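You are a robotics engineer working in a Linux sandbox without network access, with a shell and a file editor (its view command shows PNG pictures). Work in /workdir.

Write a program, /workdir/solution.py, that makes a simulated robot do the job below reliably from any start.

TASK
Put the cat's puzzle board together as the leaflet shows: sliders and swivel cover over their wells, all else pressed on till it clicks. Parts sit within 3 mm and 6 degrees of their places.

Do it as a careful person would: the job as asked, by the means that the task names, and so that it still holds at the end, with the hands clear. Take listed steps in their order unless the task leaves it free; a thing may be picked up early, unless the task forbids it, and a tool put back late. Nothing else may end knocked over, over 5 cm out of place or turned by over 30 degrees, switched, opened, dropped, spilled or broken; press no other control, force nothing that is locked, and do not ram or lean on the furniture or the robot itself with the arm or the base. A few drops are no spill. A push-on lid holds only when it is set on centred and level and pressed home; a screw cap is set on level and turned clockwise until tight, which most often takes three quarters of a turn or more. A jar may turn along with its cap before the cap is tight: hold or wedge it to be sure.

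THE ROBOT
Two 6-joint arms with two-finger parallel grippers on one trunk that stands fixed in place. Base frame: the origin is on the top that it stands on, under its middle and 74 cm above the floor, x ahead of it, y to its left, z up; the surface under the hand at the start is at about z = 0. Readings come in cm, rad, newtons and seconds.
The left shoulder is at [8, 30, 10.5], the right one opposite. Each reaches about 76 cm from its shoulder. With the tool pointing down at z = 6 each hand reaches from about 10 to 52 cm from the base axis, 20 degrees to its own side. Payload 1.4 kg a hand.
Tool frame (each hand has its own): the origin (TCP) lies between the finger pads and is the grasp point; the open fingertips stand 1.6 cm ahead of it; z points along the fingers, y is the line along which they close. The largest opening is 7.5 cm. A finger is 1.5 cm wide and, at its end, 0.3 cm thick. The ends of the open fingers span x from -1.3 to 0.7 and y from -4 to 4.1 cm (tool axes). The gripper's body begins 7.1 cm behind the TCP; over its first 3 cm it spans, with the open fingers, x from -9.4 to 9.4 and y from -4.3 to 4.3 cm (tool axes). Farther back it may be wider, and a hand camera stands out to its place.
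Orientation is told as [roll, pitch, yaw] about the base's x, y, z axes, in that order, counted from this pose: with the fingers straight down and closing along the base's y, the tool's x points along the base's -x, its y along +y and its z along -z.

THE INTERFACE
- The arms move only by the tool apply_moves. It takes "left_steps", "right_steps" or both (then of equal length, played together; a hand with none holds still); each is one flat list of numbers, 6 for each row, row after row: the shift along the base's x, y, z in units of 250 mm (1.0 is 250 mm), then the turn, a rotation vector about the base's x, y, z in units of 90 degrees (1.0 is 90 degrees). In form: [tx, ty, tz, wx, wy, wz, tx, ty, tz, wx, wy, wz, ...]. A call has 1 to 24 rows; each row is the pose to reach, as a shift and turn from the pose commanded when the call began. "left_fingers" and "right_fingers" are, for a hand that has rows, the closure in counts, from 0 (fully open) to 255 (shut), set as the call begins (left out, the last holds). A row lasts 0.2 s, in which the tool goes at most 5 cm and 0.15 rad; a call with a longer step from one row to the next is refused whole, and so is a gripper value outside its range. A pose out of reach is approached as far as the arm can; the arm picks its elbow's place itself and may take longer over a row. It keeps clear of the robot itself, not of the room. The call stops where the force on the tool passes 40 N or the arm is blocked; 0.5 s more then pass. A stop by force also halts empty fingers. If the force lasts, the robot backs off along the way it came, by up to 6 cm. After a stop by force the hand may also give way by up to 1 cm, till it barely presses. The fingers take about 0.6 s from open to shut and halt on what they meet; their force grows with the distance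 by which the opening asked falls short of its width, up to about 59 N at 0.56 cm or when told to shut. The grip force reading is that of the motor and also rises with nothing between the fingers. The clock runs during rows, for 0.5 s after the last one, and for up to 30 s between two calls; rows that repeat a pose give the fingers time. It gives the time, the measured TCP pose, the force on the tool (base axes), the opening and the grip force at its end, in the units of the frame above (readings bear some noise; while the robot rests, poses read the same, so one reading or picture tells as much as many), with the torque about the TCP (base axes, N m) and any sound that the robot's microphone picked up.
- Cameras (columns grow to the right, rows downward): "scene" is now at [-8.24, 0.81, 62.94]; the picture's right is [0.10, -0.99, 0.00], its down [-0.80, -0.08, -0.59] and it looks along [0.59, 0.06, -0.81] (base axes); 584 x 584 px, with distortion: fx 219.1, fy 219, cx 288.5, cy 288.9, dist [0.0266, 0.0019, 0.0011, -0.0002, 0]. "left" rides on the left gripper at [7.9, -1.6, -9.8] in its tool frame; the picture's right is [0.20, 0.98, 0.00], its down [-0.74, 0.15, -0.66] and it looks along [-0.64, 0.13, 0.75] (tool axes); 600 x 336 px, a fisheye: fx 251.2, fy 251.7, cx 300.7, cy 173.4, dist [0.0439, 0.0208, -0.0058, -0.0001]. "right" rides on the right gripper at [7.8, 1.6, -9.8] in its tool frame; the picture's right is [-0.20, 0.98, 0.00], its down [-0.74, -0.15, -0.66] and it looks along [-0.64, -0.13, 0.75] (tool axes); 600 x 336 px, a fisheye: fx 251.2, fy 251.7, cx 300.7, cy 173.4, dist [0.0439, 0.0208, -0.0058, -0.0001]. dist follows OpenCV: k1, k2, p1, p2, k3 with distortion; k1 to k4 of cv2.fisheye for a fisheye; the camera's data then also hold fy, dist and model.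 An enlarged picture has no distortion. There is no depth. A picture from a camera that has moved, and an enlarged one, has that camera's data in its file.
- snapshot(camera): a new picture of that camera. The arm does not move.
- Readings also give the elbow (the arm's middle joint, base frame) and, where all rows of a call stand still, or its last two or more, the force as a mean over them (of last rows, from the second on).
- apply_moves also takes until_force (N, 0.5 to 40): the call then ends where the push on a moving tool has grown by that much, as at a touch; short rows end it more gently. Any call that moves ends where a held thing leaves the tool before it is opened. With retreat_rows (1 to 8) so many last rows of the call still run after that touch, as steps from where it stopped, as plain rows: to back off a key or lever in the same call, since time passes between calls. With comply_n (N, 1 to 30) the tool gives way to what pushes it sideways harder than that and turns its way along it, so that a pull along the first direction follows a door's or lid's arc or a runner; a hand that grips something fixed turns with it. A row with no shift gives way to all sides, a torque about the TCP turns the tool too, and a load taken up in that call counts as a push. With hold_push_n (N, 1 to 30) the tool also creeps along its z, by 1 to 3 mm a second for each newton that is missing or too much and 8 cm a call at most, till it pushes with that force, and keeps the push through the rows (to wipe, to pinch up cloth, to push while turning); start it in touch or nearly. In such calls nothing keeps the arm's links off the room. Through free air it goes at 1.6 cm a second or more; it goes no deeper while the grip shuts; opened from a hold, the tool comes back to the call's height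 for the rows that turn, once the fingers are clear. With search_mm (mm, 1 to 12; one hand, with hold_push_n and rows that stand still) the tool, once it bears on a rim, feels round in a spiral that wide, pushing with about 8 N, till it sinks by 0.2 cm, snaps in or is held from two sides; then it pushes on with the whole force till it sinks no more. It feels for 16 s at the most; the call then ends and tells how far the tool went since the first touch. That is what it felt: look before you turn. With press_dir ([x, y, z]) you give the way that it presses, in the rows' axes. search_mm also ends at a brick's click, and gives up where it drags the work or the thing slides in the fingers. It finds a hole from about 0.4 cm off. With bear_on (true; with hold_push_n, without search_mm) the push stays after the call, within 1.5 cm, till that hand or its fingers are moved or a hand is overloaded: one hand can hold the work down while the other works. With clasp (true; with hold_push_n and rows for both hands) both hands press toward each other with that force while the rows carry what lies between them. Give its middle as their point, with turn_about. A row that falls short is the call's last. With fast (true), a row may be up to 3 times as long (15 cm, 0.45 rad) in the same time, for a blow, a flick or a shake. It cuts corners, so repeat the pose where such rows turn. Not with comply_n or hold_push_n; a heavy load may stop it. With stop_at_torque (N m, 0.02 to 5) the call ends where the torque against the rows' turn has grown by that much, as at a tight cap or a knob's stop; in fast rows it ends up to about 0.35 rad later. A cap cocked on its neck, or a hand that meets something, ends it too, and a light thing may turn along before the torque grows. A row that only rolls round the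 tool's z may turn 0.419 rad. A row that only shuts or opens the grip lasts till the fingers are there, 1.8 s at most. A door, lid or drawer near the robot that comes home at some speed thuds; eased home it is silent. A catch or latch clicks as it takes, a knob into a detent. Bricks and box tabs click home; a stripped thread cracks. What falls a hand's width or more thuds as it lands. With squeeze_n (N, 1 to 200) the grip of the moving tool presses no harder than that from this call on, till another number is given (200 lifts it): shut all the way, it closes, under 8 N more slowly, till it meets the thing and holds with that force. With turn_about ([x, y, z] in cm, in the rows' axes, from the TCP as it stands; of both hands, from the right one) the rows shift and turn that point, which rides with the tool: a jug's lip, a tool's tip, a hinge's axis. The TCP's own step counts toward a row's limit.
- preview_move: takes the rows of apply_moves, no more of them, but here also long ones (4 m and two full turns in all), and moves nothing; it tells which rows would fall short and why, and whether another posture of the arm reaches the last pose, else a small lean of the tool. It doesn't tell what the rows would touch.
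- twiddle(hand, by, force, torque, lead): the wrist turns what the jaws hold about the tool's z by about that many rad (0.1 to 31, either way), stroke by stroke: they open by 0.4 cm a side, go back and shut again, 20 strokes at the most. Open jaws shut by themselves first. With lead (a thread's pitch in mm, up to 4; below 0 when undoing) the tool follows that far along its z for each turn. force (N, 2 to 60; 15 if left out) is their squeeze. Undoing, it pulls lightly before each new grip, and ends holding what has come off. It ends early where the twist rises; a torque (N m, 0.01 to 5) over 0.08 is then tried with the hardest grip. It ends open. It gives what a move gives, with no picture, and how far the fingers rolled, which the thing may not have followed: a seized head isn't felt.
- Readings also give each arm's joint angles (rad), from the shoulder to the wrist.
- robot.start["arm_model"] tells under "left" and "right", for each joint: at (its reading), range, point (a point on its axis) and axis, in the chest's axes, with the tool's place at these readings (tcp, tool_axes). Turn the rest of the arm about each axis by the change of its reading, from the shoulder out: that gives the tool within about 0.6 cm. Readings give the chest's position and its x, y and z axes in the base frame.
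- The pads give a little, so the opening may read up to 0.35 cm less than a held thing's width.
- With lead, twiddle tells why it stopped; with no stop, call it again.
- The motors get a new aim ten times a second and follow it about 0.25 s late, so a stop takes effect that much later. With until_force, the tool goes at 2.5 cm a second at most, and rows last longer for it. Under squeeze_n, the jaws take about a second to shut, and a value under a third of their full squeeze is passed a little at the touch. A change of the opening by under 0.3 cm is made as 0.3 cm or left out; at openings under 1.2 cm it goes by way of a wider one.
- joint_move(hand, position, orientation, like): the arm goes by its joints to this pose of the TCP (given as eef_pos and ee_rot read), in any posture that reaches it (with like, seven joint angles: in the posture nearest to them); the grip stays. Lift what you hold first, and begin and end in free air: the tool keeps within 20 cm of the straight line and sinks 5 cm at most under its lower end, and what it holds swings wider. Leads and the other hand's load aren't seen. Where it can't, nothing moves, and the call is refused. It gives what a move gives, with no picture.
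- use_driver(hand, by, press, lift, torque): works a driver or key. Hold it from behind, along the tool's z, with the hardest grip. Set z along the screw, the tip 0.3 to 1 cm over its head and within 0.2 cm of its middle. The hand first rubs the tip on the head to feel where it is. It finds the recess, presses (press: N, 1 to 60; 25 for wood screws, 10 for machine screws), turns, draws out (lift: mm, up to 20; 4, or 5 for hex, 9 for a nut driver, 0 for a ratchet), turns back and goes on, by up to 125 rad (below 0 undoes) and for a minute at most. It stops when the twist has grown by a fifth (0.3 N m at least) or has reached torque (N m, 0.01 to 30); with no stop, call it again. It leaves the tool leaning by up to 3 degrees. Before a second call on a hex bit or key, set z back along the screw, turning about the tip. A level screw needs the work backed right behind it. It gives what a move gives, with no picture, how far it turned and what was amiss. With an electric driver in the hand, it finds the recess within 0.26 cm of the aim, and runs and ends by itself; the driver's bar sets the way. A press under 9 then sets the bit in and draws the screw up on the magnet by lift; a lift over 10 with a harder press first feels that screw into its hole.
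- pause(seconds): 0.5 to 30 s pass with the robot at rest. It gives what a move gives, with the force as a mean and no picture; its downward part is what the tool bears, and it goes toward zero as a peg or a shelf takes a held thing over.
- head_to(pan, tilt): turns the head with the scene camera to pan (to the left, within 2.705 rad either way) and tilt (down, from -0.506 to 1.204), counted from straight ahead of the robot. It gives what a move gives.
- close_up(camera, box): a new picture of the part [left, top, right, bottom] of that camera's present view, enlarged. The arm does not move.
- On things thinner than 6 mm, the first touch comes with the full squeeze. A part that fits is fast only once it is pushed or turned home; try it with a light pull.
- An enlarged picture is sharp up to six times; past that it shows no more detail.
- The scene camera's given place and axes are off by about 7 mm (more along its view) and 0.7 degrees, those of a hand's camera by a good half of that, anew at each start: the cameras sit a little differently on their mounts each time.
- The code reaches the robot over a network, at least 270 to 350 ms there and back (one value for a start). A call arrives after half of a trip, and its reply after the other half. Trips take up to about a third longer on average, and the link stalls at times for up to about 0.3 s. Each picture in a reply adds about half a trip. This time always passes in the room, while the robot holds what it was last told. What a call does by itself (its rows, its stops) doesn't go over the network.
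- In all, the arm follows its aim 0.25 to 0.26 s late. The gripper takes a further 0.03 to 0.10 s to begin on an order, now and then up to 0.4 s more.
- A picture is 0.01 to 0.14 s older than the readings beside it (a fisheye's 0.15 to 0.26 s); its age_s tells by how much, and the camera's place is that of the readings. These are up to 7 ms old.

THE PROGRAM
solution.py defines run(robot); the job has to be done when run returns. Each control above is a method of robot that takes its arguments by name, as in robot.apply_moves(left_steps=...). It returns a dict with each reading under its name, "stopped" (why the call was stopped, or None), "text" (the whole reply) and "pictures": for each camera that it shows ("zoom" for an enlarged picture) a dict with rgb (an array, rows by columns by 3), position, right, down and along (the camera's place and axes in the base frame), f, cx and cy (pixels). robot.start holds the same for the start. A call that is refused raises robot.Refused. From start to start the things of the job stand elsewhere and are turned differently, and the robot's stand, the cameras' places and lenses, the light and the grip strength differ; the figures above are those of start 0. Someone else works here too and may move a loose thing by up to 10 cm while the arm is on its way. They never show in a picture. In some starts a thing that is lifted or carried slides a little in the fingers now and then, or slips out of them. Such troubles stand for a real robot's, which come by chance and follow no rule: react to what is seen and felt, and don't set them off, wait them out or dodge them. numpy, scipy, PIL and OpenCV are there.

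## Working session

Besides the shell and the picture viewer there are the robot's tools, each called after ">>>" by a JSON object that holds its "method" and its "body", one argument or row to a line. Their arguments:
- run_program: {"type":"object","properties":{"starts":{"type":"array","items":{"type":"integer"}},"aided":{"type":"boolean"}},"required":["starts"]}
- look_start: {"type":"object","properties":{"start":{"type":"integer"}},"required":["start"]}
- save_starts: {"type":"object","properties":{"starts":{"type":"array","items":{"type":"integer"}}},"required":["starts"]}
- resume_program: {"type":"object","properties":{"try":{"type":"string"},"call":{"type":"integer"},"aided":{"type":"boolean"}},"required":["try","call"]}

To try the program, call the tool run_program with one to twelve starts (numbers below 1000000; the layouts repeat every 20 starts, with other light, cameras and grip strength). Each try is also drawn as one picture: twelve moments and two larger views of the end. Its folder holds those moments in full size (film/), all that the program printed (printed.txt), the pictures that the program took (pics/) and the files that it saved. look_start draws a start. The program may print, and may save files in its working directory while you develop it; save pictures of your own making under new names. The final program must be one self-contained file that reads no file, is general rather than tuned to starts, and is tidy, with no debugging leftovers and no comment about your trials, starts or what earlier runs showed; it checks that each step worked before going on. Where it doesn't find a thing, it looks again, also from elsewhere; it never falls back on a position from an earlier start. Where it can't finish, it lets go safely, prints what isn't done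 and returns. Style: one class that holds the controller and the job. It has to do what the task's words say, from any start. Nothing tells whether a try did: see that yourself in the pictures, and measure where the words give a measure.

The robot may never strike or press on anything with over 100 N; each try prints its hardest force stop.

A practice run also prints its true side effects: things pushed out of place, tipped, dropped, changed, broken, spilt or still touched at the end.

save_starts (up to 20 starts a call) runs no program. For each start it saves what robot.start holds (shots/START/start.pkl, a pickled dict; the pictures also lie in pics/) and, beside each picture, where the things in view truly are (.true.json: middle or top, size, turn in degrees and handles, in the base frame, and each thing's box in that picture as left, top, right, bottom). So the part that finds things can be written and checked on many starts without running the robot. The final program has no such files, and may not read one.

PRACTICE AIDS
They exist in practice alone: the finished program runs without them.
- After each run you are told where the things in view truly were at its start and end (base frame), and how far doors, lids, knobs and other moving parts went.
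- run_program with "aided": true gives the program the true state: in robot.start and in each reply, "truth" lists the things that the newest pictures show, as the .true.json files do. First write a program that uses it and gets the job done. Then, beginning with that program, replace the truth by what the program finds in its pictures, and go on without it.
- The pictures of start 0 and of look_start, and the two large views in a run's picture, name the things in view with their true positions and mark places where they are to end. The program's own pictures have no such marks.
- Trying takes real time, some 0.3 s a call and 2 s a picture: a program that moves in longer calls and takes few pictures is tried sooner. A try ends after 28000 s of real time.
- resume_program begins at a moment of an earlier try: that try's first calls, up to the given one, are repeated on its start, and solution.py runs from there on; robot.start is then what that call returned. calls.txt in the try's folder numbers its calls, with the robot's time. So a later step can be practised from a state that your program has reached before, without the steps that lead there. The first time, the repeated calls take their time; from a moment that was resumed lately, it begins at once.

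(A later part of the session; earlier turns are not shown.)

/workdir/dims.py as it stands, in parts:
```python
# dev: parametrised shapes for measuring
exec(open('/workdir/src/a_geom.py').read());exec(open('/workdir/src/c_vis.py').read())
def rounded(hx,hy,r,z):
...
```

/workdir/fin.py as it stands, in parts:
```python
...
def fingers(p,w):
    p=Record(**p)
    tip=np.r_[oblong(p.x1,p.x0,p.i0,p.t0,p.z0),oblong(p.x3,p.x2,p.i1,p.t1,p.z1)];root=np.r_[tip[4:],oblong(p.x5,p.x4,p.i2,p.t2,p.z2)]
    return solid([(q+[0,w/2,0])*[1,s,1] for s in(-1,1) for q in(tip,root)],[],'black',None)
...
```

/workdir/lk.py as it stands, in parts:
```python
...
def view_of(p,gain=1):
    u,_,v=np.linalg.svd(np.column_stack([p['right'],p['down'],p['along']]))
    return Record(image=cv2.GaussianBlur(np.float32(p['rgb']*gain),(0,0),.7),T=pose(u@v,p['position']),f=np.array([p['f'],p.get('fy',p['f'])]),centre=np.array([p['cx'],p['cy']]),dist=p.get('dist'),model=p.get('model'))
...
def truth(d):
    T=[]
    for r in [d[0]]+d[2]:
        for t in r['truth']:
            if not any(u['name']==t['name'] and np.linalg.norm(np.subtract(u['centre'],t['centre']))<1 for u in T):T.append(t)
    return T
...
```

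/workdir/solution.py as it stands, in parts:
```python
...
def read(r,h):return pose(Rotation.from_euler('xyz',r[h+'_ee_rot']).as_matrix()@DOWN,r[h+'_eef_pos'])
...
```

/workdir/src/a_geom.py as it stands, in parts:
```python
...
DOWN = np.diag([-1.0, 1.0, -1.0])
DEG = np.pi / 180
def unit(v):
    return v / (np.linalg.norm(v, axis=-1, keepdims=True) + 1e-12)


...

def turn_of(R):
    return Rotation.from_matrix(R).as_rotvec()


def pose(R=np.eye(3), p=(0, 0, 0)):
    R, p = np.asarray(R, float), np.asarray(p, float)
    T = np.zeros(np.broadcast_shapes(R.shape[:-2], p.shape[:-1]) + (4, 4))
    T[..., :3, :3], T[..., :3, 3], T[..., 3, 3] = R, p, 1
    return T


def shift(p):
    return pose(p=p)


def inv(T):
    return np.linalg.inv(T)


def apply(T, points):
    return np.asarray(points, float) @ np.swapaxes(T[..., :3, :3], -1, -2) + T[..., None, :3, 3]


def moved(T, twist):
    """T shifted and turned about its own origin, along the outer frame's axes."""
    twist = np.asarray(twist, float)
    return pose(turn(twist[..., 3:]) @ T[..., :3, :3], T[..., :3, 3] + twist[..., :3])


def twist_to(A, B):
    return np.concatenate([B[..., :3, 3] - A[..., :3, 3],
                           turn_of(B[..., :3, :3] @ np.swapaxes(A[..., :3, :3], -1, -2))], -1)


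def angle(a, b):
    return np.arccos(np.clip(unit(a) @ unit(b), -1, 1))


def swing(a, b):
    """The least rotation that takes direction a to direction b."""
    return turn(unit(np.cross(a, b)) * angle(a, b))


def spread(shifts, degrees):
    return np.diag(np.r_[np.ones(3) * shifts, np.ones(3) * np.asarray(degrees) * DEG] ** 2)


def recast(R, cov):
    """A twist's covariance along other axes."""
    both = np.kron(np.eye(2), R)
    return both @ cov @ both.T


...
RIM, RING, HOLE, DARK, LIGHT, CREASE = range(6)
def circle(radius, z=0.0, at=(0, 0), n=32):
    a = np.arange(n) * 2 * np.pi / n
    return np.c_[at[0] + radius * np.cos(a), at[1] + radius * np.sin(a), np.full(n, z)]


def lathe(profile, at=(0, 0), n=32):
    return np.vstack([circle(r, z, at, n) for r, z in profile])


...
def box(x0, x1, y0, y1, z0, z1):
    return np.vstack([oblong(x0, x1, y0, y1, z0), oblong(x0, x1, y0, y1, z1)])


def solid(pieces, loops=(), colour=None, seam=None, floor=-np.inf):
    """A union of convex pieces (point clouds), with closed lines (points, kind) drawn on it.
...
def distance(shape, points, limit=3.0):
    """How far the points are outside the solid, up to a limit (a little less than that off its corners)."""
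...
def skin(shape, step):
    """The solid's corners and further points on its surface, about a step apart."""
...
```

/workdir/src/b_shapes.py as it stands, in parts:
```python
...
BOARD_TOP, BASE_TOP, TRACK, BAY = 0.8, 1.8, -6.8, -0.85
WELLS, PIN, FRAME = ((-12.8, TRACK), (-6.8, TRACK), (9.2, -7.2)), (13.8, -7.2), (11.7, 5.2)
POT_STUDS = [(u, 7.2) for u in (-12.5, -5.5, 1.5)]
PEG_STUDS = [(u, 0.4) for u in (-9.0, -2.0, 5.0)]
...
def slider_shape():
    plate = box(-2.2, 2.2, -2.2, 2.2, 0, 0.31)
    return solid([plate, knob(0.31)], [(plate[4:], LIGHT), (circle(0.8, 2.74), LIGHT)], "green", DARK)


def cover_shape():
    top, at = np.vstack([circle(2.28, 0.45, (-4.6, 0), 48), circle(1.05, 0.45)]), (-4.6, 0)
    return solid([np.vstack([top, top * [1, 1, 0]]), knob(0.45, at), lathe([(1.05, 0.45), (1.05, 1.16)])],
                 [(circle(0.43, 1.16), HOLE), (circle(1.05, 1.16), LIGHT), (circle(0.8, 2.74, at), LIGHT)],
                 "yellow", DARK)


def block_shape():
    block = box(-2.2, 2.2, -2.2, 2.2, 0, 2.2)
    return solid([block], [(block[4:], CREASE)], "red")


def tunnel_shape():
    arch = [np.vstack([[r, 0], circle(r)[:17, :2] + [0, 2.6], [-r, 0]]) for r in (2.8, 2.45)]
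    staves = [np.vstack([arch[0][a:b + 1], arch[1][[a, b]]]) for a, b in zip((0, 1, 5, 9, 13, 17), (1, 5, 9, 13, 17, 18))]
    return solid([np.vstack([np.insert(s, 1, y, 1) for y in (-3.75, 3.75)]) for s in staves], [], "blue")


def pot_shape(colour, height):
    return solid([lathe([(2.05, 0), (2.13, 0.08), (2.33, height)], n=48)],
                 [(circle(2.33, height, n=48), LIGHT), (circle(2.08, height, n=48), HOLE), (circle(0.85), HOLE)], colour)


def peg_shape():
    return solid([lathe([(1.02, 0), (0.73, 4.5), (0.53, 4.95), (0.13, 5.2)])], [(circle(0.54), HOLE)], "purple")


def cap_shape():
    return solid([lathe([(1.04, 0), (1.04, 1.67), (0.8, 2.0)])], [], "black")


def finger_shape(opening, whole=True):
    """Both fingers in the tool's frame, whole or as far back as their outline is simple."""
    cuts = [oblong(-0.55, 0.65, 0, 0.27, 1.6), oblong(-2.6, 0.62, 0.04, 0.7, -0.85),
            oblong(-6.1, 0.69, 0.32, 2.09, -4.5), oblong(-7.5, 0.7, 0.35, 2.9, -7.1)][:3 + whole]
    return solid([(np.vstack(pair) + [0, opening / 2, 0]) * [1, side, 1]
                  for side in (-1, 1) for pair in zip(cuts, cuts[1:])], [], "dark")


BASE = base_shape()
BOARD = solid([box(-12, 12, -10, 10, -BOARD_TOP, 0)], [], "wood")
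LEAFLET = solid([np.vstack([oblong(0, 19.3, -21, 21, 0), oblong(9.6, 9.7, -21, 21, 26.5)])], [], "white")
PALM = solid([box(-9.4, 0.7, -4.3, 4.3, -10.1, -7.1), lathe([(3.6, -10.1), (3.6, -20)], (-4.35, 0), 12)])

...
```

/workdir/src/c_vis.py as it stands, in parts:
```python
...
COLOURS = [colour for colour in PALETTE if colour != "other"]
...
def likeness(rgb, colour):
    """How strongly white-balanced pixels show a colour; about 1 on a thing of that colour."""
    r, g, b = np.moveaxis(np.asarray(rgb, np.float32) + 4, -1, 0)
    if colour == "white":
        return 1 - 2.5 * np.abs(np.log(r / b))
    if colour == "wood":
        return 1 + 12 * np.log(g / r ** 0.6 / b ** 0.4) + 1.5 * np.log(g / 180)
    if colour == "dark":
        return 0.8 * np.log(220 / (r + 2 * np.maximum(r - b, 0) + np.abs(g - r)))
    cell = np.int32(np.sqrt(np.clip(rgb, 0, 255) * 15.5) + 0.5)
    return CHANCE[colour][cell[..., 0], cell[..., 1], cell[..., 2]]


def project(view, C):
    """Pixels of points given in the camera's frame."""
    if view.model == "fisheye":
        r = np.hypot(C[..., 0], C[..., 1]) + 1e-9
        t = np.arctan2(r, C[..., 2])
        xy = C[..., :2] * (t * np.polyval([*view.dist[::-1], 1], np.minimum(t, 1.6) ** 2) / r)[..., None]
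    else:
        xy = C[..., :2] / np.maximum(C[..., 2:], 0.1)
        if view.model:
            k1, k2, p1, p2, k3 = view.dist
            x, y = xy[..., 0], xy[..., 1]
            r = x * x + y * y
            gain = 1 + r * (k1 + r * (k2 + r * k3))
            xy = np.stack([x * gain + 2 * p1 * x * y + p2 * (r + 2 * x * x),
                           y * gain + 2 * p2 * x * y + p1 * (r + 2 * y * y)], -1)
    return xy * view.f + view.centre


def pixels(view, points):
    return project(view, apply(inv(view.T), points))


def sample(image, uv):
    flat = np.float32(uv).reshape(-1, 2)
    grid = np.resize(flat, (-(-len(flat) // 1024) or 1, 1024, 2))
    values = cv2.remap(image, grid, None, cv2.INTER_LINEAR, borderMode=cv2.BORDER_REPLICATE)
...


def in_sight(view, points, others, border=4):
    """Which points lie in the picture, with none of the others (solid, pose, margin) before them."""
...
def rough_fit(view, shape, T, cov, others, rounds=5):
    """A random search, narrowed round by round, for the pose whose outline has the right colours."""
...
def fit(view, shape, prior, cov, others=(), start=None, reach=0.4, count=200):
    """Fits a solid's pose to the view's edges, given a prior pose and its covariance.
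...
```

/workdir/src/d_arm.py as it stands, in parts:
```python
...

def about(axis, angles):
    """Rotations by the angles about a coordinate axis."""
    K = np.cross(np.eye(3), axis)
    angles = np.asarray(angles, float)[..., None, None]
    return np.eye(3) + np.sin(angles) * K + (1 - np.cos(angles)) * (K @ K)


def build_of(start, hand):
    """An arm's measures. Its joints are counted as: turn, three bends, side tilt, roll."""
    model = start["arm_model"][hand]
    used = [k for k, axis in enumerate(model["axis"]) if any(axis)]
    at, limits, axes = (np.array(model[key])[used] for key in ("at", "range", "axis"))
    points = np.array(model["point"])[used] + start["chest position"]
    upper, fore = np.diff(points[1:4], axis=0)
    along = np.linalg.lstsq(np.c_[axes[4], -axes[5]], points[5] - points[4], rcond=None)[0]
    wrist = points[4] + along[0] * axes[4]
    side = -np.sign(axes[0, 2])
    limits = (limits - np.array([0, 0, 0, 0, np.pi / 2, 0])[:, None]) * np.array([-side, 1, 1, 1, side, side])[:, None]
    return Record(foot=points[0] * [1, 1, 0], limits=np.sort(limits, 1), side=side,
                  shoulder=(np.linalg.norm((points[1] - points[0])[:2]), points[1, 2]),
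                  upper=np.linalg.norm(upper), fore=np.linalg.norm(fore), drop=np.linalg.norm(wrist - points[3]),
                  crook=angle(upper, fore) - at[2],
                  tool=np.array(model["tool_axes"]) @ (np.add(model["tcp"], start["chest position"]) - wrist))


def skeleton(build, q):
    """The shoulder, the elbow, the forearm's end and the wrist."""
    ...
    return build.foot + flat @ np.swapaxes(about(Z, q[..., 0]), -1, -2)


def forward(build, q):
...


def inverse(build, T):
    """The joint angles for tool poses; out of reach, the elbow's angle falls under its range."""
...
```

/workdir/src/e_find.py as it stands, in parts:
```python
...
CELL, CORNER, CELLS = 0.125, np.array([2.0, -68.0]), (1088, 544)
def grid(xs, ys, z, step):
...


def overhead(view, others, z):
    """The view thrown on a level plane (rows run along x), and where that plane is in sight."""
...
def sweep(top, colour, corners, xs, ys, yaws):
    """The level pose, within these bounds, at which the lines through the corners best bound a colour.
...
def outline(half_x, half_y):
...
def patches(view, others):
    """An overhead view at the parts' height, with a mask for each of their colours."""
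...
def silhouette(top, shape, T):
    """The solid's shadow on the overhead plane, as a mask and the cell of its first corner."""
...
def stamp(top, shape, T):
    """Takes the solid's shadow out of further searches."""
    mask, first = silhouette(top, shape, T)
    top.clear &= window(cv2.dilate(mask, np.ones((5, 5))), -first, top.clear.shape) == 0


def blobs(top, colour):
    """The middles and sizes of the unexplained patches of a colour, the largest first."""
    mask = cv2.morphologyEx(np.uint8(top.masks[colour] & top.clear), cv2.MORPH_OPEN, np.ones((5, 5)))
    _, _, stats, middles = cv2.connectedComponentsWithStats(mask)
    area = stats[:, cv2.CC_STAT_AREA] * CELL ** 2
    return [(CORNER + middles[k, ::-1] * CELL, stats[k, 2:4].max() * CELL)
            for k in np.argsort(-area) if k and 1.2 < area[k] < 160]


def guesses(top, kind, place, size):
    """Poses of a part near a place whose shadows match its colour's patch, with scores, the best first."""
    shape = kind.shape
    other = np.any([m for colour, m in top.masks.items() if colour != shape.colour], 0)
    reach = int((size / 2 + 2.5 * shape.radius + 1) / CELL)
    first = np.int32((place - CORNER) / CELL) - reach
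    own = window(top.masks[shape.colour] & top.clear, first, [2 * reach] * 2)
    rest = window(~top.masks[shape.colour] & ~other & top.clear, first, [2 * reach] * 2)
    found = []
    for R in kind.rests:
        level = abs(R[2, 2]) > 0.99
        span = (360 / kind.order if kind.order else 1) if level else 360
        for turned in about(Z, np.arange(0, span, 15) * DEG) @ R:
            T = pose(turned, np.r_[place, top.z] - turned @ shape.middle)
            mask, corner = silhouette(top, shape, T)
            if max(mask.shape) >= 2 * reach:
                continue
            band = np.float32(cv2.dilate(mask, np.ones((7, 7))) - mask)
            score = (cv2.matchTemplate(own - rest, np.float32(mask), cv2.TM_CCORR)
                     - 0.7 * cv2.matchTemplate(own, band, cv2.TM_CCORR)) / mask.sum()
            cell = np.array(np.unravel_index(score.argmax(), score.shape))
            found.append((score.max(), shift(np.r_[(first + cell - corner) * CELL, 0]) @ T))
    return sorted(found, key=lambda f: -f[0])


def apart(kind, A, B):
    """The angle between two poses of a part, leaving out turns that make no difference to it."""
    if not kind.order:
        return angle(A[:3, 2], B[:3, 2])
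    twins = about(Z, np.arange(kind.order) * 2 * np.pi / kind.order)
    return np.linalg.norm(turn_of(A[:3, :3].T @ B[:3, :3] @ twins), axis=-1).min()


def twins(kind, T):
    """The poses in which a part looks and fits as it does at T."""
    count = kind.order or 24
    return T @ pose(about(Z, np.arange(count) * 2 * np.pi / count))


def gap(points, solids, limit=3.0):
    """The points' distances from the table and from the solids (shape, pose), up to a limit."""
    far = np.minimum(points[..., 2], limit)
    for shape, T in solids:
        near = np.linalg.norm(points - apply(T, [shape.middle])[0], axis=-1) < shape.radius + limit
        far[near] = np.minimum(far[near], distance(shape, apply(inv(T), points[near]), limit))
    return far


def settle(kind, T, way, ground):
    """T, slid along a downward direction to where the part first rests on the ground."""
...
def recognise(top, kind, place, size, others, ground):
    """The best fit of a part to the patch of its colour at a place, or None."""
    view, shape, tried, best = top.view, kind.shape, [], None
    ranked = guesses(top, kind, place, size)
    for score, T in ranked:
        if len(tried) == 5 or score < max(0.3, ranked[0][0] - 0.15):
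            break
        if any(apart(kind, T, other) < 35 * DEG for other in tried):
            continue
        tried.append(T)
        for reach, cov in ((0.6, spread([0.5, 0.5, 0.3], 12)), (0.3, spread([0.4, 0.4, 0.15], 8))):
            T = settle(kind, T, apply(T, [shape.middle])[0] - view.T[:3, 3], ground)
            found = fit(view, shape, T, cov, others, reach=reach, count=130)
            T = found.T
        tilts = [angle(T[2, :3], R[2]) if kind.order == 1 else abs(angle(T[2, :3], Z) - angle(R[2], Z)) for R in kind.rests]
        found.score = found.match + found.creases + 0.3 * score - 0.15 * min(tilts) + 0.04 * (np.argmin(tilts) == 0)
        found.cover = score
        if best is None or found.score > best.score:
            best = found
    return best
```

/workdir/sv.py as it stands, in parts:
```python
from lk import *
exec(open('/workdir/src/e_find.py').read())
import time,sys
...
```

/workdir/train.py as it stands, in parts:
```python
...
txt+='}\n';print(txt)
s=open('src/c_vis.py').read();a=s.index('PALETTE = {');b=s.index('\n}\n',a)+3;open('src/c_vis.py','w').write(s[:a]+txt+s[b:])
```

View /workdir/v/a.png

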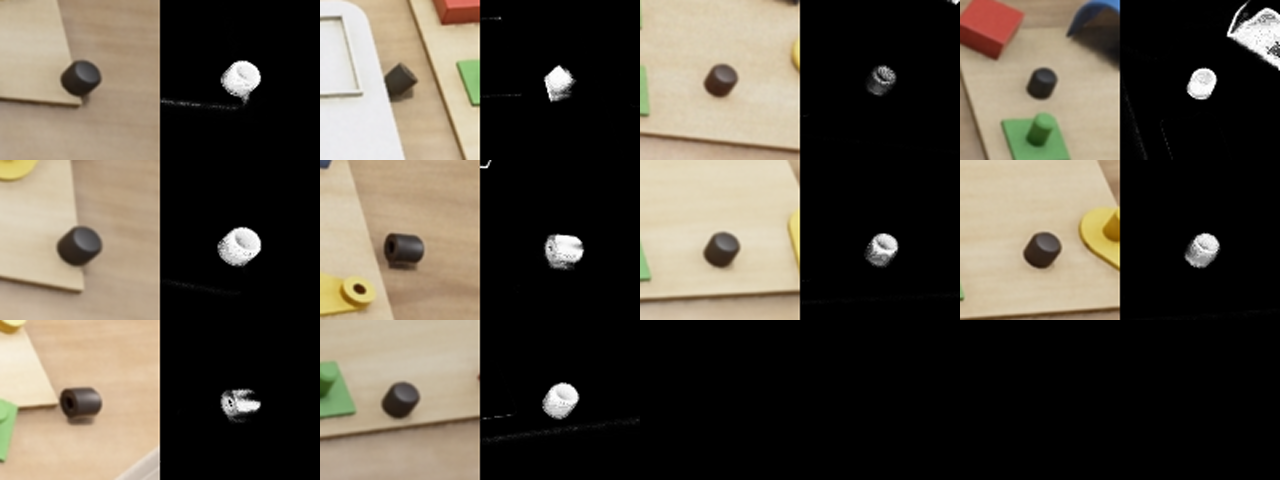

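```bash
cd /workdir; python3 - <<'E'
import re
s=open('src/b_shapes.py').read()
s=s.replace('''    return solid([lathe([(1.04, 0), (1.04, 1.67), (0.8, 2.0)])], [], "black")''','''    return solid([lathe([(1.04, 0), (1.04, 1.67), (0.8, 2.0)])], [(circle(0.43), DARK), (circle(0.8, 2.0), CREASE)], "black")''')
a=s.index('PALM = solid')
s=s[:a]+'''WELL = solid([lathe([(1.7, -0.1), (1.7, 0)], n=16)])
POST = solid([lathe([(5, 0), (5, 14)], n=12), lathe([(3, 14), (3, 60)], n=12)])
PALM = solid([box(-9.4, 0.7, -4.3, 4.3, -10.1, -7.1), lathe([(3.6, -10.1), (3.6, -20)], (-4.35, 0), 12)])
PAD = np.array([0, 0, 0.7])
LEANS = np.array([0, 10, 20, 28, 35, 41, 47, 60, 75, 90, 110, 130]) * DEG


def kind_of(name, shape, order, point, width, rests, entry, spins=(0,)):
    """A kind of part.

    order: in how many ways it fits, turned about its z (0: in any).
    point, width: where it is gripped, and how wide it is there.
    rests: what may point down, other than its underside, when it lies on a level top.
    entry: how far above its seat it first meets the base.
    spins: the headings of the fingers that give different holds.
    Its grasps are tool poses in its own frame, by hold (rows) and by like-looking turn (columns).
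    """
    R = (about(Z, np.multiply(spins, DEG))[:, None] @ DOWN @ about(Y, np.union1d(LEANS, -LEANS))).reshape(-1, 3, 3)
    turns = pose(about(Z, np.linspace(0, 2 * np.pi, order or 24, endpoint=False)))
    return Record(name=name, shape=shape, order=order, point=np.array(point, float), width=width, entry=entry,
                  rests=[swing(np.array(down, float), -Z) for down in [-Z, *rests]], skin=skin(shape, 0.7),
                  turns=turns, grasps=turns @ pose(R, point - R @ PAD)[:, None])


UP = (0.001, 0, 1)
SLIDER = kind_of("slider", slider_shape(), 4, (0, 0, 1.9), 1.6, [(0.87, 0, 0.5)], 0.8, range(0, 90, 15))
BLOCK = kind_of("stop block", block_shape(), 4, (0, 0, 1.7), 4.4, [X], 0.8)
COVER = kind_of("swivel cover", cover_shape(), 1, (-4.6, 0, 2.0), 1.6, [(0.3, 0.75, 0.6), (0.3, -0.75, 0.6)], 2.2,
                range(0, 360, 15))
CAP = kind_of("pin cap", cap_shape(), 0, (0, 0, 1.2), 2.08, [X, UP], 1.0)
TUNNEL = kind_of("tunnel", tunnel_shape(), 2, (0, 0, 2.3), 5.6, [X, Y, UP], 0.55, [90])
POTS = [kind_of(f"{colour} pot", pot_shape(colour, height), 0, (0, 0, height - 1.3), 4.55, [(1, 0, -0.035), UP], 1.05)
        for colour, height in (("teal", 6.0), ("yellow", 4.7), ("orange", 3.4))]
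PEG = kind_of("peg", peg_shape(), 0, (0, 0, 2.9), 1.7, [(1, 0, 0.065)], 1.16)


def leaflet_steps():
    """The leaflet's steps: the part, where it is put in and where it ends, in the base's frame."""
    def step(kind, at, z=0.0, end=None):
        return Record(kind=kind, seat=shift([*at, z]), end=shift([*(end or at), z]), done=False,
                      clicks=kind not in (SLIDER, COVER))

    return ([step(SLIDER, (BAY, TRACK), end=well) for well in WELLS[:2]]
            + [step(BLOCK, (BAY, TRACK)), step(COVER, PIN), step(CAP, PIN, 1.2), step(TUNNEL, FRAME)]
            + [step(pot, stud) for pot, stud in zip(POTS, POT_STUDS)] + [step(PEG, stud) for stud in PEG_STUDS])
'''
s=s.replace('clicks=kind not in (SLIDER, COVER))','clicks=kind is not SLIDER and kind is not COVER)')
open('src/b_shapes.py','w').write(s)
# about() moves to the pose helpers
d=open('src/d_arm.py').read();a=d.index('def about');b=d.index('def build_of');ab=d[a:b];d=d[:a]+d[b:]
d+='''

def flawed(build, errors, q):
    """The tool's true pose, given the errors of the arm's foot (6) and of its joints' zeros (6)."""
    return footing(build, errors) @ forward(build, q + errors[6:12])


def footing(build, errors):
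    return moved(shift(build.foot), errors[:6]) @ shift(-build.foot)


def links(build, q):
    """Rough solids (shape, pose, margin) round an arm, for what it hides."""
    joints = np.vstack([build.foot, skeleton(build, q)])
    return [(solid([lathe([(4.3, -3), (4.3, np.linalg.norm(b - a) + 3)], n=8)]), pose(swing(Z, b - a), a), 0.5)
            for a, b in zip(joints, joints[1:])]
'''
open('src/d_arm.py','w').write(d)
g=open('src/a_geom.py').read();g=g.replace('def turn_of',ab+'def turn_of');open('src/a_geom.py','w').write(g)
c=open('src/c_vis.py').read()
c=c.replace('''    cell = np.int32''','''    if colour == "black":
        return np.clip(2 * np.log(135 / np.maximum(np.maximum(r, g), b)), -0.2, 1)
    cell = np.int32''')
c=c.replace('''def project(view, C):''','''def view_of(picture, gain=1.0):
    """A picture, white-balanced by a gain, with its camera's lens and pose."""
    u, _, v = np.linalg.svd(np.column_stack([picture[axis] for axis in ("right", "down", "along")]))
    return Record(image=cv2.GaussianBlur(np.float32(picture["rgb"] * gain), (0, 0), 0.7),
                  T=pose(u @ v, picture["position"]), f=np.array([picture["f"], picture.get("fy", picture["f"])]),
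                  centre=np.array([picture["cx"], picture["cy"]]), dist=picture.get("dist"), model=picture.get("model"))


def project(view, C):''')
open('src/c_vis.py','w').write(c)
e=open('src/e_find.py').read()
a=e.index('def blobs');b=e.index('def guesses')
e=e[:a]+'''def take_patch(top, colour, most):
    """The largest unexplained patch of a colour, up to an area: its middle, its width and its mask; or None."""
    mask = cv2.morphologyEx(np.uint8(top.masks[colour] & top.clear), cv2.MORPH_OPEN, np.ones((5, 5)))
    _, labels, stats, middles = cv2.connectedComponentsWithStats(mask)
    area = stats[:, cv2.CC_STAT_AREA] * CELL ** 2
    for k in np.argsort(-area):
        if k and 1.2 < area[k] < most:
            return CORNER + middles[k, ::-1] * CELL, stats[k, 2:4].max() * CELL, labels == k


'''+e[b:]
e=e.replace('''    other = np.any([m for colour, m in top.masks.items() if colour != shape.colour], 0)''','''    other = np.any([m for colour, m in top.masks.items() if colour != shape.colour], 0)''')
a=e.index('def apart');b=e.index('def gap')
e=e[:a]+'''def apart(kind, A, B):
    """The angle between two poses of a part, leaving out turns that make no difference to it."""
    if not kind.order:
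        return angle(A[:3, 2], B[:3, 2])
    return np.linalg.norm(twist_to(A, B @ kind.turns)[:, 3:], axis=1).min()


def nearest_twin(kind, T, like):
    """Of the poses in which a part looks and fits as it does at T, the one turned most like another."""
    if not kind.order:
        return pose(swing(like[:3, 2], T[:3, 2]) @ like[:3, :3], T[:3, 3])
    twins = T @ kind.turns
    return twins[np.linalg.norm(twist_to(like, twins)[:, 3:], axis=1).argmin()]


def middle_of(shape, T):
    return apply(T, [shape.middle])[0]


'''+e[b:]
e=e.replace('apply(T, [shape.middle])[0], axis=-1)','middle_of(shape, T), axis=-1)').replace('settle(kind, T, apply(T, [shape.middle])[0] -','settle(kind, T, middle_of(shape, T) -')
e=e.replace('''        found.cover = score
''','''        found.kind = kind
''')
e=e.replace('''    mask, first = silhouette(top, shape, T)
    top.clear''','''    mask, first = silhouette(top, solid([shape.points]) if shape is TUNNEL.shape else shape, T)
    top.clear''')
e+='''

def find_parts(view, kinds, others, ground):
    """The parts of these kinds that the view shows, each as a fit with its kind and a score."""
    top, others, parts = patches(view, others), list(others), []
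    for at in WELLS:
        stamp(top, WELL, ground[0][1] @ shift([*at, 0]))
    for colour in COLOURS:
        rivals = [kind for kind in kinds if kind.shape.colour == colour]
        for _ in range(8 if rivals else 0):
            patch = take_patch(top, colour, 25 if colour == "black" else 200)
            if patch is None:
                break
            fits = [recognise(top, kind, *patch[:2], others, ground) for kind in rivals]
            best = max(filter(None, fits), key=lambda f: f.score, default=None)
            if best and best.score > 0.55:
                parts.append(best)
                stamp(top, best.kind.shape, best.T)
                others.append((best.kind.shape, best.T, 0.15))
            if not best or best.score <= 0.55 or top.clear[patch[2]].mean() > 0.9:
                top.masks[colour] &= ~patch[2]
    return parts
'''
open('src/e_find.py','w').write(e)
E
cat > src/f_job.py <<'E'


# ---------------------------------------------------------------- the controller and the job

ROW_UNITS = np.array([25, 25, 25, 90 * DEG, 90 * DEG, 90 * DEG])
PARKED, TUCKED = np.array([1.8, 0.05, 1.55, 1.42, 0, 0]), np.array([0, 0.1, 1.4, 1.2, 0, 0])
# The spread of an arm's errors: its foot's pose, its joints' zeros, its camera's pose on the hand.
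ERRORS = np.r_[0.7, 0.7, 0.5, 0.012, 0.012, 0.015, np.full(6, 0.025), np.full(3, 0.35), np.full(3, 0.007)]
HOVER, PLAY = 4.5, 1.5


class PuzzleJob:
    """Finds the parts, turns them upright where need be, and seats them on the base."""

    def __init__(self, robot):
        self.robot, self.steps, self.loose = robot, leaflet_steps(), []
        self.base = self.leaflet = self.scene = None
        self.boards, self.gains, self.arms = [], {}, []
        for hand in ("left", "right"):
            self.arms.append(Record(hand=hand, build=build_of(robot.start, hand), errors=np.zeros(18), held=None,
                                    cov=np.diag(ERRORS ** 2), parked=False, calibrated=False))
        self.note(robot.start)
        for arm in self.arms:
            arm.lens = view_of(robot.start["pictures"][arm.hand])
            arm.mount = inv(forward(arm.build, arm.q)) @ arm.lens.T
            arm.bulk = np.vstack([skin(PALM, 2.4), arm.mount[:3, 3] + [1.3, 0, -1.5] + box(*[-1.5, 1.5] * 3),
                                  np.linspace([1.5, 0, -10], arm.mount[:3, 3] + [0, 0, -2], 4)])
        self.finger = skin(finger_shape(0), 1.3)

    # ---- moving

    def note(self, reply):
        for arm in self.arms:
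            R = Rotation.from_euler("xyz", reply[arm.hand + "_ee_rot"]).as_matrix() @ DOWN
            arm.q = inverse(arm.build, pose(R, reply[arm.hand + "_eef_pos"]))
            arm.opening = reply[arm.hand + "_gripper_width"]
        return reply

    def tool(self, arm, errors=None):
        return flawed(arm.build, arm.errors if errors is None else errors, arm.q)

    def joints(self, arm, tools):
        return inverse(arm.build, inv(footing(arm.build, arm.errors)) @ tools) - arm.errors[6:12]

    def send(self, arm, rows, opening=None, **options):
        """Plays rows (twists from where the hand is), and sets the fingers' opening as they begin."""
        if opening is not None:
            options[arm.hand + "_fingers"] = int(np.clip(255 * (1 - opening / 7.5), 0, 255))
        options[arm.hand + "_steps"] = (np.asarray(rows) / ROW_UNITS).ravel().tolist()
        arm.parked = False
        return self.note(self.robot.apply_moves(**options))

    def follow(self, arm, path, opening=None):
        """Goes through joint angles, a row each; being stopped on the way is a setback."""
        path = np.vstack([path, path[-1]])
        for chunk in np.array_split(path, -(-len(path) // 22)):
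            rows = twist_to(forward(arm.build, arm.q), forward(arm.build, chunk))
            steps = np.linalg.norm(np.diff(rows, axis=0, prepend=0).reshape(-1, 2, 3), axis=2)
            reply = self.send(arm, rows, opening, fast=bool((steps > [4.9, 0.148]).any()))
            if reply["stopped"]:
                raise RuntimeError(f"the {arm.hand} arm was stopped: {reply['stopped']}")

    def line(self, arm, T, pace=1.2, opening=None, **options):
        """Takes the tool straight to a pose, at a pace in cm a row."""
        twist = twist_to(forward(arm.build, arm.q), forward(arm.build, self.joints(arm, T)))
        count = int(min(max(np.linalg.norm(twist[:3]) / pace, np.linalg.norm(twist[3:]) / 0.08), 21)) + 1
        return self.send(arm, np.outer(np.r_[np.arange(1, count + 1) / count, 1], twist), opening, **options)

    def grip(self, arm, opening):
        self.send(arm, np.zeros((1, 6)), opening)

    def rise(self, arm, height):
        """Lifts the hand, straight up as far as the joints allow, else by the shoulder."""
        T = shift(height * Z) @ self.tool(arm)
        if self.leeway(arm, self.joints(arm, T)) < 0:
            T = flawed(arm.build, arm.errors, self.raised(arm, arm.q, height))
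        self.line(arm, T)

    def raised(self, arm, q, height):
        reach = np.linalg.norm((forward(arm.build, q)[:3, 3] - arm.build.foot)[:2])
        return q - [0, min(height / reach, 0.5), 0, 0, 0, 0]

    def spaced(self, arm, corners):
        """Joint angles along the lines through the corners, a row apart and easing at each corner."""
        path, pace = [], np.array([3.0, 0.12] if arm.held else [4.2, 0.13])
        for a, b in zip(corners, corners[1:]):
            tools = forward(arm.build, np.linspace(a, b, 9))
            rate = np.linalg.norm(twist_to(tools[:-1], tools[1:]).reshape(-1, 2, 3), axis=2) / pace
            count = int(8 * rate.max()) + 1
            marks = np.cumsum(np.r_[0.4, np.ones(count), 0.4])
            path.append(a + np.outer(marks / marks[-1], b - a))
        return np.vstack(path)

    def travel(self, arm, goal, opening=None):
        """Goes to joint angles by the first route that keeps clear, with the other arm out of the way."""
        for other in self.arms:
            if other is not arm and not other.parked and opening != 7.5:
                self.park(other)
        points = self.hand_points(arm, max(arm.opening, opening or 0))
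        if arm.held:
            points = np.vstack([points, apply(arm.held.T, arm.held.kind.skin[::3])])
        ends, solids, routes = np.array([arm.q, goal]), self.fixtures(arm) + self.solids(self.loose), []
        tucked = [q * [1, 0, 0, 0, 0, 1] + TUCKED for q in ends]
        for height, detour in ((0, []), (4, []), (9, []), (7, tucked)):
            lifted = [self.raised(arm, q, height) for q in ends]
            path = self.spaced(arm, [arm.q, lifted[0], *detour, lifted[1], goal] if height else ends)
            room = gap(apply(flawed(arm.build, arm.errors, path), points), solids).min(1)
            from_end = np.minimum(np.arange(len(path)), np.arange(len(path))[::-1])
            routes.append(((room - np.minimum(0.6 + 0.5 * from_end, 2.2)).min(), path))
            if routes[-1][0] > 0:
                break
        log("travel", arm.hand, [round(r[0], 1) for r in routes], len(path))  #D
        self.follow(arm, max(routes, key=lambda route: route[0])[1], opening)

    def park(self, arm, posture=PARKED):
        if not arm.parked:
            self.travel(arm, posture * [arm.build.side, 1, 1, 1, 1, 1], 7.5)
            arm.parked = True

    # ---- what is in the way

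    def solids(self, parts):
        return [(part.kind.shape, part.T) for part in parts]

    def seated(self):
        return [(step.kind.shape, self.base @ step.end) for step in self.steps if step.done]

    def ground(self):
        return [] if self.base is None else [(BASE, self.base)] + [(BOARD, T) for T in self.boards]

    def fixtures(self, arm):
        posts = [(POST, shift(p)) for p in [np.zeros(3)] + [other.build.foot for other in self.arms]]
        return posts + self.ground() + self.seated() + ([] if self.leaflet is None else [(LEAFLET, self.leaflet)])

    def hand_points(self, arm, opening):
        return np.vstack([self.finger + np.outer(np.sign(self.finger[:, 1] + 1e-9), [0, opening / 2, 0]),
                          self.finger[self.finger[:, 1] == 0] - [0, opening / 2, 0], arm.bulk])

    def leeway(self, arm, q):
        """How far joint angles are from the joints' limits, and the elbow from being straight."""
        low, high = arm.build.limits.T
        return np.minimum(np.minimum(q - low, high - q).min(-1), (q[..., 2] - 0.5) / 3)

    def effort(self, arm, tools, opening, loose, hover=HOVER, margin=0.25):
        """How awkward tool poses are (inf: not possible), and the poses, raised till the fingertips are clear."""
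        shape, tools = tools.shape[:-2], tools.reshape(-1, 4, 4).copy()
        lean = np.arccos(np.clip(-tools[:, 2, 2], -1, 1))
        cost = np.where(lean < 66 * DEG, (lean / (45 * DEG)) ** 2, np.inf)
        for height in (hover, 0):
            k = np.flatnonzero(cost < np.inf)
            if len(k):
                q = self.joints(arm, shift(height * Z) @ tools[k])
                room = self.leeway(arm, q)
                cost[k] += np.where(room > 0.015, 15 * np.minimum(room - 0.15, 0) ** 2 + 0.04 * q[:, 5] ** 2, np.inf)
        k = np.flatnonzero(cost < np.inf)
        if len(k):
            points, fixtures = self.hand_points(arm, opening), self.fixtures(arm)
            wanted = margin + np.minimum(0.06 * (1.6 - points[:, 2]), 0.55)
            lift = np.clip(margin - gap(apply(tools[k], points[points[:, 2] > 1.5]), fixtures, 1).min(1), 0, 0.7)
            tools[k, 2, 3] += lift
            cloud = apply(tools[k], points)
            lack = (wanted - gap(cloud, fixtures, margin + 1)).max(1)
            crowding = np.maximum(wanted + 0.15 - gap(cloud + [0, 0, 50], [(s, shift(50 * Z) @ T) for s, T in loose],
                                                      margin + 1), 0).max(1)
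            cost[k] += np.where(lack > 0.12, np.inf, 0.5 * lift + np.maximum(lack + 0.4, 0) + 6 * crowding)
        return cost.reshape(shape), tools.reshape(shape + (4, 4))

    # ---- seeing

    def picture(self, camera, lens=None, points=None):
        """A view from a camera; given its whole view (lens) and points, an enlarged view of these."""
        if lens is None:
            picture = self.robot.snapshot(camera=camera)["pictures"][camera]
        else:
            size, uv = np.array(lens.image.shape[1::-1]), pixels(lens, points)
            low, high = np.clip(uv.min(0), 0, size), np.clip(uv.max(0), 0, size)
            half = np.clip((high - low).max() / 2, 45, size.min() / 2)
            centre = np.clip((low + high) / 2, half, size - half)
            frame = [int(edge) for edge in np.r_[centre - half, centre + half]]
            picture = self.robot.close_up(camera=camera, box=frame)["pictures"]["zoom"]
        return view_of(picture, self.gains.get(camera, 1.0))

    def balance(self, camera, view, base):
        """Takes the camera's white balance from the base's top."""
        points = apply(base, grid((-15, 15), (-3, 4), 0, 1).reshape(-1, 3))
        white = np.median(sample(view.image, pixels(view, points[in_sight(view, points, ())])), 0)
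        view.image *= white.mean() / white
        self.gains[camera] = self.gains.get(camera, 1.0) * white.mean() / white

    def eye(self, arm, errors=None):
        errors = arm.errors if errors is None else errors
        return self.tool(arm, errors) @ arm.mount @ moved(np.eye(4), errors[12:])

    def hand_view(self, arm, point=None, radius=0.0):
        """A view from the hand's camera, whole or enlarged round a point."""
        arm.lens.T = self.eye(arm)
        if point is None:
            view = self.picture(arm.hand)
        else:
            view = self.picture(arm.hand, arm.lens, point + circle(radius, n=8) @ arm.lens.T[:3, :3].T)
        arm.q = inverse(arm.build, view.T @ inv(arm.mount))
        view.T = self.eye(arm)
        return view

    def in_front(self, arm):
        """What the hand's camera has before it: the fingers, the palm and what they hold."""
        tool = self.tool(arm)
        held = [(arm.held.kind.shape, tool @ arm.held.T, 0.35)] if arm.held else []
        return [(finger_shape(arm.opening), tool, 0.12), (PALM, tool, 0.2)] + held

    def locate(self, arm, view, shape, T, cov, others, carried=False, rough=False, least=0.6):
        """Fits a thing in a hand's view, and learns from the surprise how the arm errs."""
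        def appears(errors):
            place = self.tool(arm, errors) @ inv(self.tool(arm)) @ T if carried else T
            return view.T @ inv(self.eye(arm, errors)) @ place

        J = np.column_stack([twist_to(T, appears(arm.errors + step)) for step in 1e-4 * np.eye(18)]) / 1e-4
        cov = cov + J @ (arm.cov + np.diag(np.r_[np.zeros(6), np.full(6, 0.002), np.zeros(6)] ** 2)) @ J.T
        found = fit(view, shape, T, cov, others, count=260)
        if rough or found.match < 0.8:
            second = fit(view, shape, T, cov, others, rough_fit(view, shape, T, cov, others), 0.5, 260)
            found = max(found, second, key=lambda f: f.match)
        found.ok = found.match > least
        keep(view, [(shape, found.T)], others, (shape.colour, T, cov, found, arm.q, arm.hand, carried))  #D
        log("locate", arm.hand, shape.colour, "match %.2f share %.2f" % (found.match, found.share), "surprise", tw(T, found.T))  #D
        if found.ok:
            stiff, link = np.linalg.inv(cov), arm.cov @ J.T
            arm.errors = arm.errors + link @ stiff @ twist_to(T, found.T)
            arm.cov = arm.cov - link @ (stiff - stiff @ found.cov @ stiff) @ link.T + np.diag((0.004 * ERRORS) ** 2)
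            found.T, view.T = self.eye(arm) @ inv(view.T) @ found.T, self.eye(arm)
        return found

    def base_seen(self, arm, view, hiding=(), rough=False):
        """The base's pose as the hand sees it from where it is."""
        others = self.in_front(arm) + [(*s, 0.25) for s in self.seated() + self.solids(self.loose) + list(hiding)]
        found = self.locate(arm, view, BASE, self.base, spread([0.04, 0.04, 0.01], [0.03, 0.03, 0.1]), others, rough=rough)
        if not found.ok:
            raise RuntimeError("the base isn't seen where it was")
        return found.T

    def look_at(self, arm, point, heading=0.0):
        """Brings the hand's camera over a point, if it can, with its wrist turned near a heading."""
        toward = np.arctan2(*(point - arm.build.foot)[1::-1])
        spins = np.arange(-90, 91, 30) * DEG
        R = (about(Z, toward) @ about(Y, np.arange(-60, 11, 10) * DEG))[:, None] @ about(Z, spins) @ DOWN
        tools = pose(R, point - R @ [0.5, 0, 10.5])
        cost, tools = self.effort(arm, tools, 6.0, self.solids(self.loose), 0, 2.0)
        cost += (spins - heading) ** 2
        if cost.min() < np.inf:
            self.travel(arm, self.joints(arm, tools.reshape(-1, 4, 4)[cost.argmin()]), 6.0)
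        return cost.min() < np.inf

    def calibrate(self, arm):
        """Learns the arm's errors from views of the base, and its camera's place from the fingers."""
        good = 0
        for u, v, heading in ((5, 0, 0), (9, 2, 1.2), (2, -3, -1.2), (11, -4, 0), (0, 0, 0.6), (7, 3, -0.6)):
            if good == 3 or not self.look_at(arm, apply(self.base, [[-u * arm.build.side, v, 0]])[0], heading):
                continue
            view = self.hand_view(arm)
            if arm.hand not in self.gains:
                self.balance(arm.hand, view, self.base)
            for _ in range(2 - good):
                self.locate(arm, view, finger_shape(arm.opening, False), self.tool(arm), spread(0.03, 0.1),
                            [(solid([box(-9, 2, -9, 9, -8, -3.6)]), self.tool(arm), 0)], True, True, 0.5)
            try:
                self.balance(arm.hand, view, self.base_seen(arm, view, rough=True))
                good += 1
            except RuntimeError:
                continue
        log("errors", arm.hand, (arm.errors / ERRORS).round(1))  #D
        if good < 2:
            raise RuntimeError(f"the {arm.hand} hand doesn't find the base")
        arm.calibrated = True

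    def scene_view(self, ys, xs=(8, 60)):
        view = self.picture("scene", self.scene.lens, box(*xs, *ys, 0, 5))
        view.T = self.scene.fix @ view.T
        return view

    def find_base(self, hidden):
        """Finds the base from the head's camera; at first sight, it also shows how that camera errs."""
        lens = self.picture("scene")
        first, fix = self.scene is None, np.eye(4) if self.scene is None else self.scene.fix
        lens.T = fix @ lens.T
        self.scene = Record(lens=lens, fix=fix)
        T, _ = sweep(overhead(lens, hidden, BASE_TOP), "white", outline(17, 11.8), (18, 50), (-24, 24),
                     np.arange(-120, -59, 3) * DEG)
        if first:
            self.balance("scene", lens, T)
        view = self.scene_view(T[1, 3] + np.array([-22, 22]), T[0, 3] + np.array([-16, 16]))
        cov = spread(1.0, [1, 1, 3]) if first else spread([0.6, 0.6, 0.02], [0.05, 0.05, 3])
        others = hidden + [(shape, T @ inv(self.base) @ S, 0.5) for shape, S in self.seated()]
        found = fit(view, BASE, T, cov, others, rough_fit(view, BASE, T, cov, others), 0.6)
        found = fit(view, BASE, T, cov, others, found.T, 0.2)
        log("base", "match %.2f" % found.match, None if first else tw(self.base, found.T))  #D
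        if found.match < 0.6:
            self.scene = None if first else self.scene
            raise RuntimeError("the base isn't found")
        self.base = pose(about(Z, np.arctan2(found.T[1, 0], found.T[0, 0])), [*found.T[:2, 3], BASE_TOP])
        if first:
            self.scene.fix = self.base @ inv(found.T)
            lens.T, view.T = self.scene.fix @ lens.T, self.scene.fix @ view.T
        return view

    def survey(self, posture=PARKED):
        """Looks over the table from the head's camera, with the arms out of its way."""
        for arm in self.arms:
            self.park(arm, posture)
        hidden = [part for arm in self.arms for part in links(arm.build, arm.q) + self.in_front(arm)]
        middle = self.find_base(hidden)
        (x, y), others = self.base[:2, 3], hidden + [(BASE, self.base, 0.6)]
        self.leaflet = shift(-0.5 * X) @ sweep(overhead(self.scene.lens, others, 0), "white", [(0, 21), (0, -21)],
                                               (x + 11, 68), (y - 20, y + 20), np.arange(-12, 13, 1.5) * DEG)[0]
        sides = [self.scene_view(sorted([y + 12 * side, 62 * side])) for side in (1, -1)]
        others.append((LEAFLET, self.leaflet, 0.5))
        self.boards = [sweep(overhead(view, others, BOARD_TOP), "wood", outline(12, 10), (20, 50),
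                             sorted([y + 24 * side, y + 45 * side]), np.arange(-9, 10) * DEG)[0]
                       for view, side in zip(sides, (1, -1))]
        for view in [middle] + sides:
            self.scan(view, hidden)

    def scan(self, view, hidden):
        """Brings the list of loose parts up to date with what a view shows."""
        needed = [step.kind for step in self.steps if not step.done]
        kinds = list({kind.name: kind for kind in needed}.values())
        others = hidden + [(LEAFLET, self.leaflet, 0.3)] + [(*s, 0.4) for s in self.seated()]
        parts = [old for old in self.loose if in_sight(view, apply(old.T, old.kind.skin), others).mean() < 0.8]
        fresh = find_parts(view, kinds, others, self.ground())
        keep(view, self.solids(fresh), others, ("scan", [k.name for k in kinds], self.ground()))  #D
        log("scan", *[f"\n    {p.kind.name} {middle_of(p.kind.shape, p.T).round(1)} tilt {angle(p.T[:3, 2], Z) / DEG:.0f} m{p.match:.2f} sh{p.share:.2f} sc{p.score:.2f} {versus(self, p)}" for p in fresh])  #D
        for part in parts + fresh:
            part.at = middle_of(part.kind.shape, part.T)
        self.loose = []
        for part in sorted(parts + fresh, key=lambda p: -p.score * (0.5 + 0.5 * p.share)):
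            same = [other for other in self.loose if other.kind is part.kind]
            if len(same) < sum(kind is part.kind for kind in needed) \
                    and all(np.linalg.norm(other.at - part.at) > 1.5 for other in same):
                self.loose.append(part)

    def of_kind(self, kind, near):
        return sorted((part for part in self.loose if part.kind is kind), key=lambda p: np.linalg.norm(p.at - near))

    def inspect(self, kind, point):
        """The part of a kind that a hand's camera shows near a point, or None."""
        for arm in sorted(self.arms, key=lambda arm: np.linalg.norm(point - arm.build.foot) + 10 * arm.parked):
            if not arm.calibrated:
                self.calibrate(arm)
            if self.look_at(arm, point):
                for radius in (kind.shape.radius + 5, 0):
                    view = self.hand_view(arm, point if radius else None, radius)
                    self.scan(view, self.in_front(arm))
                    for part in self.of_kind(kind, point)[:1]:
                        if np.linalg.norm(part.at - point) < 3:
                            return part
                return None

    def search(self, kind):
        """Looks for a part that isn't on the list: from the head, then from the hands."""
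        self.survey()
        spots = [np.array([x, y * side, 1.0]) for side in (1, -1) for x, y in
                 ((15, 46), (30, 50), (46, 44), (46, 26), (28, 32), (18, 14))]
        for spot in spots:
            if not self.of_kind(kind, spot):
                arm = self.arms[int(spot[1] < 0)]
                if not arm.calibrated:
                    self.calibrate(arm)
                if self.look_at(arm, spot):
                    self.scan(self.hand_view(arm), self.in_front(arm))
        if not self.of_kind(kind, Z):
            raise RuntimeError(f"no {kind.name} is found")

    # ---- planning

    def holds(self, kind, T, loose, strict=1.0):
        """For each arm and hold, the effort of having a part at T, and the tool's best pose for that."""
        if not kind.order and abs(T[2, 2]) < 0.999:
            T = pose(np.c_[np.cross(unit(np.cross(Z, T[:3, 2])), T[:3, 2]), unit(np.cross(Z, T[:3, 2])), T[:3, 2]], T[:3, 3])
        cost, tools = zip(*(self.effort(arm, T @ kind.grasps, kind.width + PLAY, loose) for arm in self.arms))
        cost, tools = np.array(cost), np.array(tools)
        best = cost.argmin(-1)[..., None]
        tools = np.take_along_axis(tools, best[..., None, None], 2)[:, :, 0]
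        steep = np.where(-tools[..., 2, 2] < np.cos(42 * DEG), np.inf, 0) if strict > 1 else 0
        return Record(T=T, cost=strict * cost.min(-1) + steep, tools=tools)

    def free_spots(self, kind, part, loose):
        """A few level places with room all round, where a part may be set down."""
        spots = grid((15, 50), (self.boards[1][1, 3] - 8, self.boards[0][1, 3] + 8), 0, 2.0).reshape(-1, 3)
        rim = spots[:, None] + np.vstack([circle(r, n=12) for r in np.array([0.5, 1]) * (kind.shape.radius + 0.8)])
        tops = np.zeros(rim.shape[:2])
        for shape, T in self.ground():
            tops[distance(shape, apply(inv(T), rim + 0.4 * Z), 1) < 0] = T[2, 3]
        spots[:, 2] = tops[:, 0]
        solids = loose + [(LEAFLET, self.leaflet), (BASE, self.base)] + self.seated()
        room = gap(spots + [0, 0, 50 + 1.5], [(shape, shift(50 * Z) @ T) for shape, T in solids], 12) - kind.shape.radius
        room = np.where((np.ptp(tops, axis=1) == 0) & (spots[:, 2] < BASE_TOP), room, -1)
        merit, chosen = np.minimum(room, 6) - 0.05 * np.linalg.norm(spots - part.at, axis=1), []
        for k in np.argsort(-merit):
            if room[k] > 1.5 and len(chosen) < 14 and all(np.linalg.norm(spots[k] - c) > 7 for c in chosen):
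                chosen.append(spots[k])
        return chosen

    def stopovers(self, kind, spot):
        """Poses in which a part may be set down at a spot: upright, or lying with its top toward an arm."""
        turns = about(Z, np.arange(0, 360 / kind.order, 30) * DEG) if kind.order else [np.eye(3)]
        if not kind.order:
            foot = min((arm.build.foot for arm in self.arms), key=lambda p: np.linalg.norm(p - spot))
            lying = kind.rests[1]
            toward = np.arctan2(*(foot - spot)[1::-1]) - np.arctan2(lying[1, 2], lying[0, 2])
            turns = [*turns, *about(Z, toward + np.array([0, 1, -1])) @ lying]
        return [pose(R, spot - R @ kind.shape.middle * [1, 1, 0] - Z * (kind.shape.points @ R[2]).min()) for R in turns]

    def plan(self, part, seat):
        """The first move of the easiest way to seat a part: (effort, arm, tool pose, stopover or None)."""
        kind, loose = part.kind, self.solids(other for other in self.loose if other is not part)
        here, there = self.holds(kind, part.T, loose), self.holds(kind, seat, loose, 2.0)
        change = np.array([[0.5 * arm.parked] for arm in self.arms])
        total, stops = (here.cost + change + there.cost)[None], [None]
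        if total.min() > 3.5:
            ways = [self.holds(kind, T, loose) for spot in self.free_spots(kind, part, loose)
                    for T in self.stopovers(kind, spot)]
            if ways:
                costs = np.array([way.cost for way in ways])
                onward = 2.5 + (costs + there.cost).min((1, 2))
                between = 2.5 + (costs[:, None] + costs).min((2, 3))
                for _ in range(2):
                    onward = np.minimum(onward, (between + onward).min(1))
                total = np.vstack([total, here.cost + change + costs + onward[:, None, None]])
                stops += [way.T for way in ways]
        stop, hand, hold = np.unravel_index(total.argmin(), total.shape)
        log("plan", kind.name, "direct %.1f best %.1f" % (total[0].min(), total.min()), hand, "pick %.1f" % here.cost[hand, hold], "lean %.0f" % (angle(here.tools[hand, hold, :3, 2], -Z) / DEG), None if not stop else (stops[stop][:3, 3].round(0), round(stops[stop][2, 2], 1)))  #D
        return total.min(), self.arms[hand], here.tools[hand, hold], stops[stop]

    # ---- handling

    def pick(self, arm, part, tool):
        """Takes a part, after a last look at it from just above."""
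        kind, opening = part.kind, min(part.kind.width + PLAY, 7.45)
        grasp = inv(part.T) @ tool
        self.travel(arm, self.joints(arm, shift(HOVER * Z) @ tool), opening)
        view = self.hand_view(arm, part.at, kind.shape.radius + 1.5)
        others = self.in_front(arm) + [(*s, 0.15) for s in self.seated() + self.solids(p for p in self.loose if p is not part)]
        found = self.locate(arm, view, kind.shape, part.T, spread([0.25, 0.25, 0.12], 1.5), others, least=0.45)
        if not found.ok:
            raise RuntimeError(f"the {kind.name} isn't where it was")
        tool = pose(tool[:3, :3], tool[:3, 3] + apply(found.T, [kind.point])[0] - apply(part.T, [kind.point])[0])
        self.line(arm, shift(1.5 * Z) @ tool)
        reply = self.line(arm, tool, 0.6)
        self.loose = [other for other in self.loose if other is not part]
        log("at grasp", tw(tool, self.tool(arm)), reply["stopped"], reply[arm.hand + "_force"])  #D
        self.grip(arm, 0)
        arm.held = Record(kind=kind, T=inv(self.tool(arm)) @ found.T, width=arm.opening)
        log("gripped", kind.name, arm.opening)  #D
        if abs(arm.opening + 0.1 - kind.width) > 0.45:
            arm.held = None
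            self.grip(arm, opening)
            raise RuntimeError(f"the fingers didn't close on the {kind.name}")
        self.rise(arm, HOVER)

    def check_hold(self, arm):
        """Measures how the part sits in the fingers."""
        held = arm.held
        if arm.opening < held.width - 0.6:
            arm.held = None
            raise RuntimeError(f"the {held.kind.name} slipped out")
        shape = held.kind.shape
        view = self.hand_view(arm, middle_of(shape, self.tool(arm) @ held.T), shape.radius + 1.2)
        tool = self.tool(arm)
        for shifts, turns in (([0.25, 0.12, 0.25], [3, 4, 4]), ([0.7, 0.15, 0.7], [5, 15, 8])):
            found = self.locate(arm, view, shape, tool @ held.T, recast(tool[:3, :3], spread(shifts, turns)),
                                self.in_front(arm)[:2], True, least=0.55)
            if found.ok:
                held.T = inv(self.tool(arm)) @ found.T
                return
        raise RuntimeError(f"the {held.kind.name} isn't seen in the fingers")

    def carry(self, arm, T, height):
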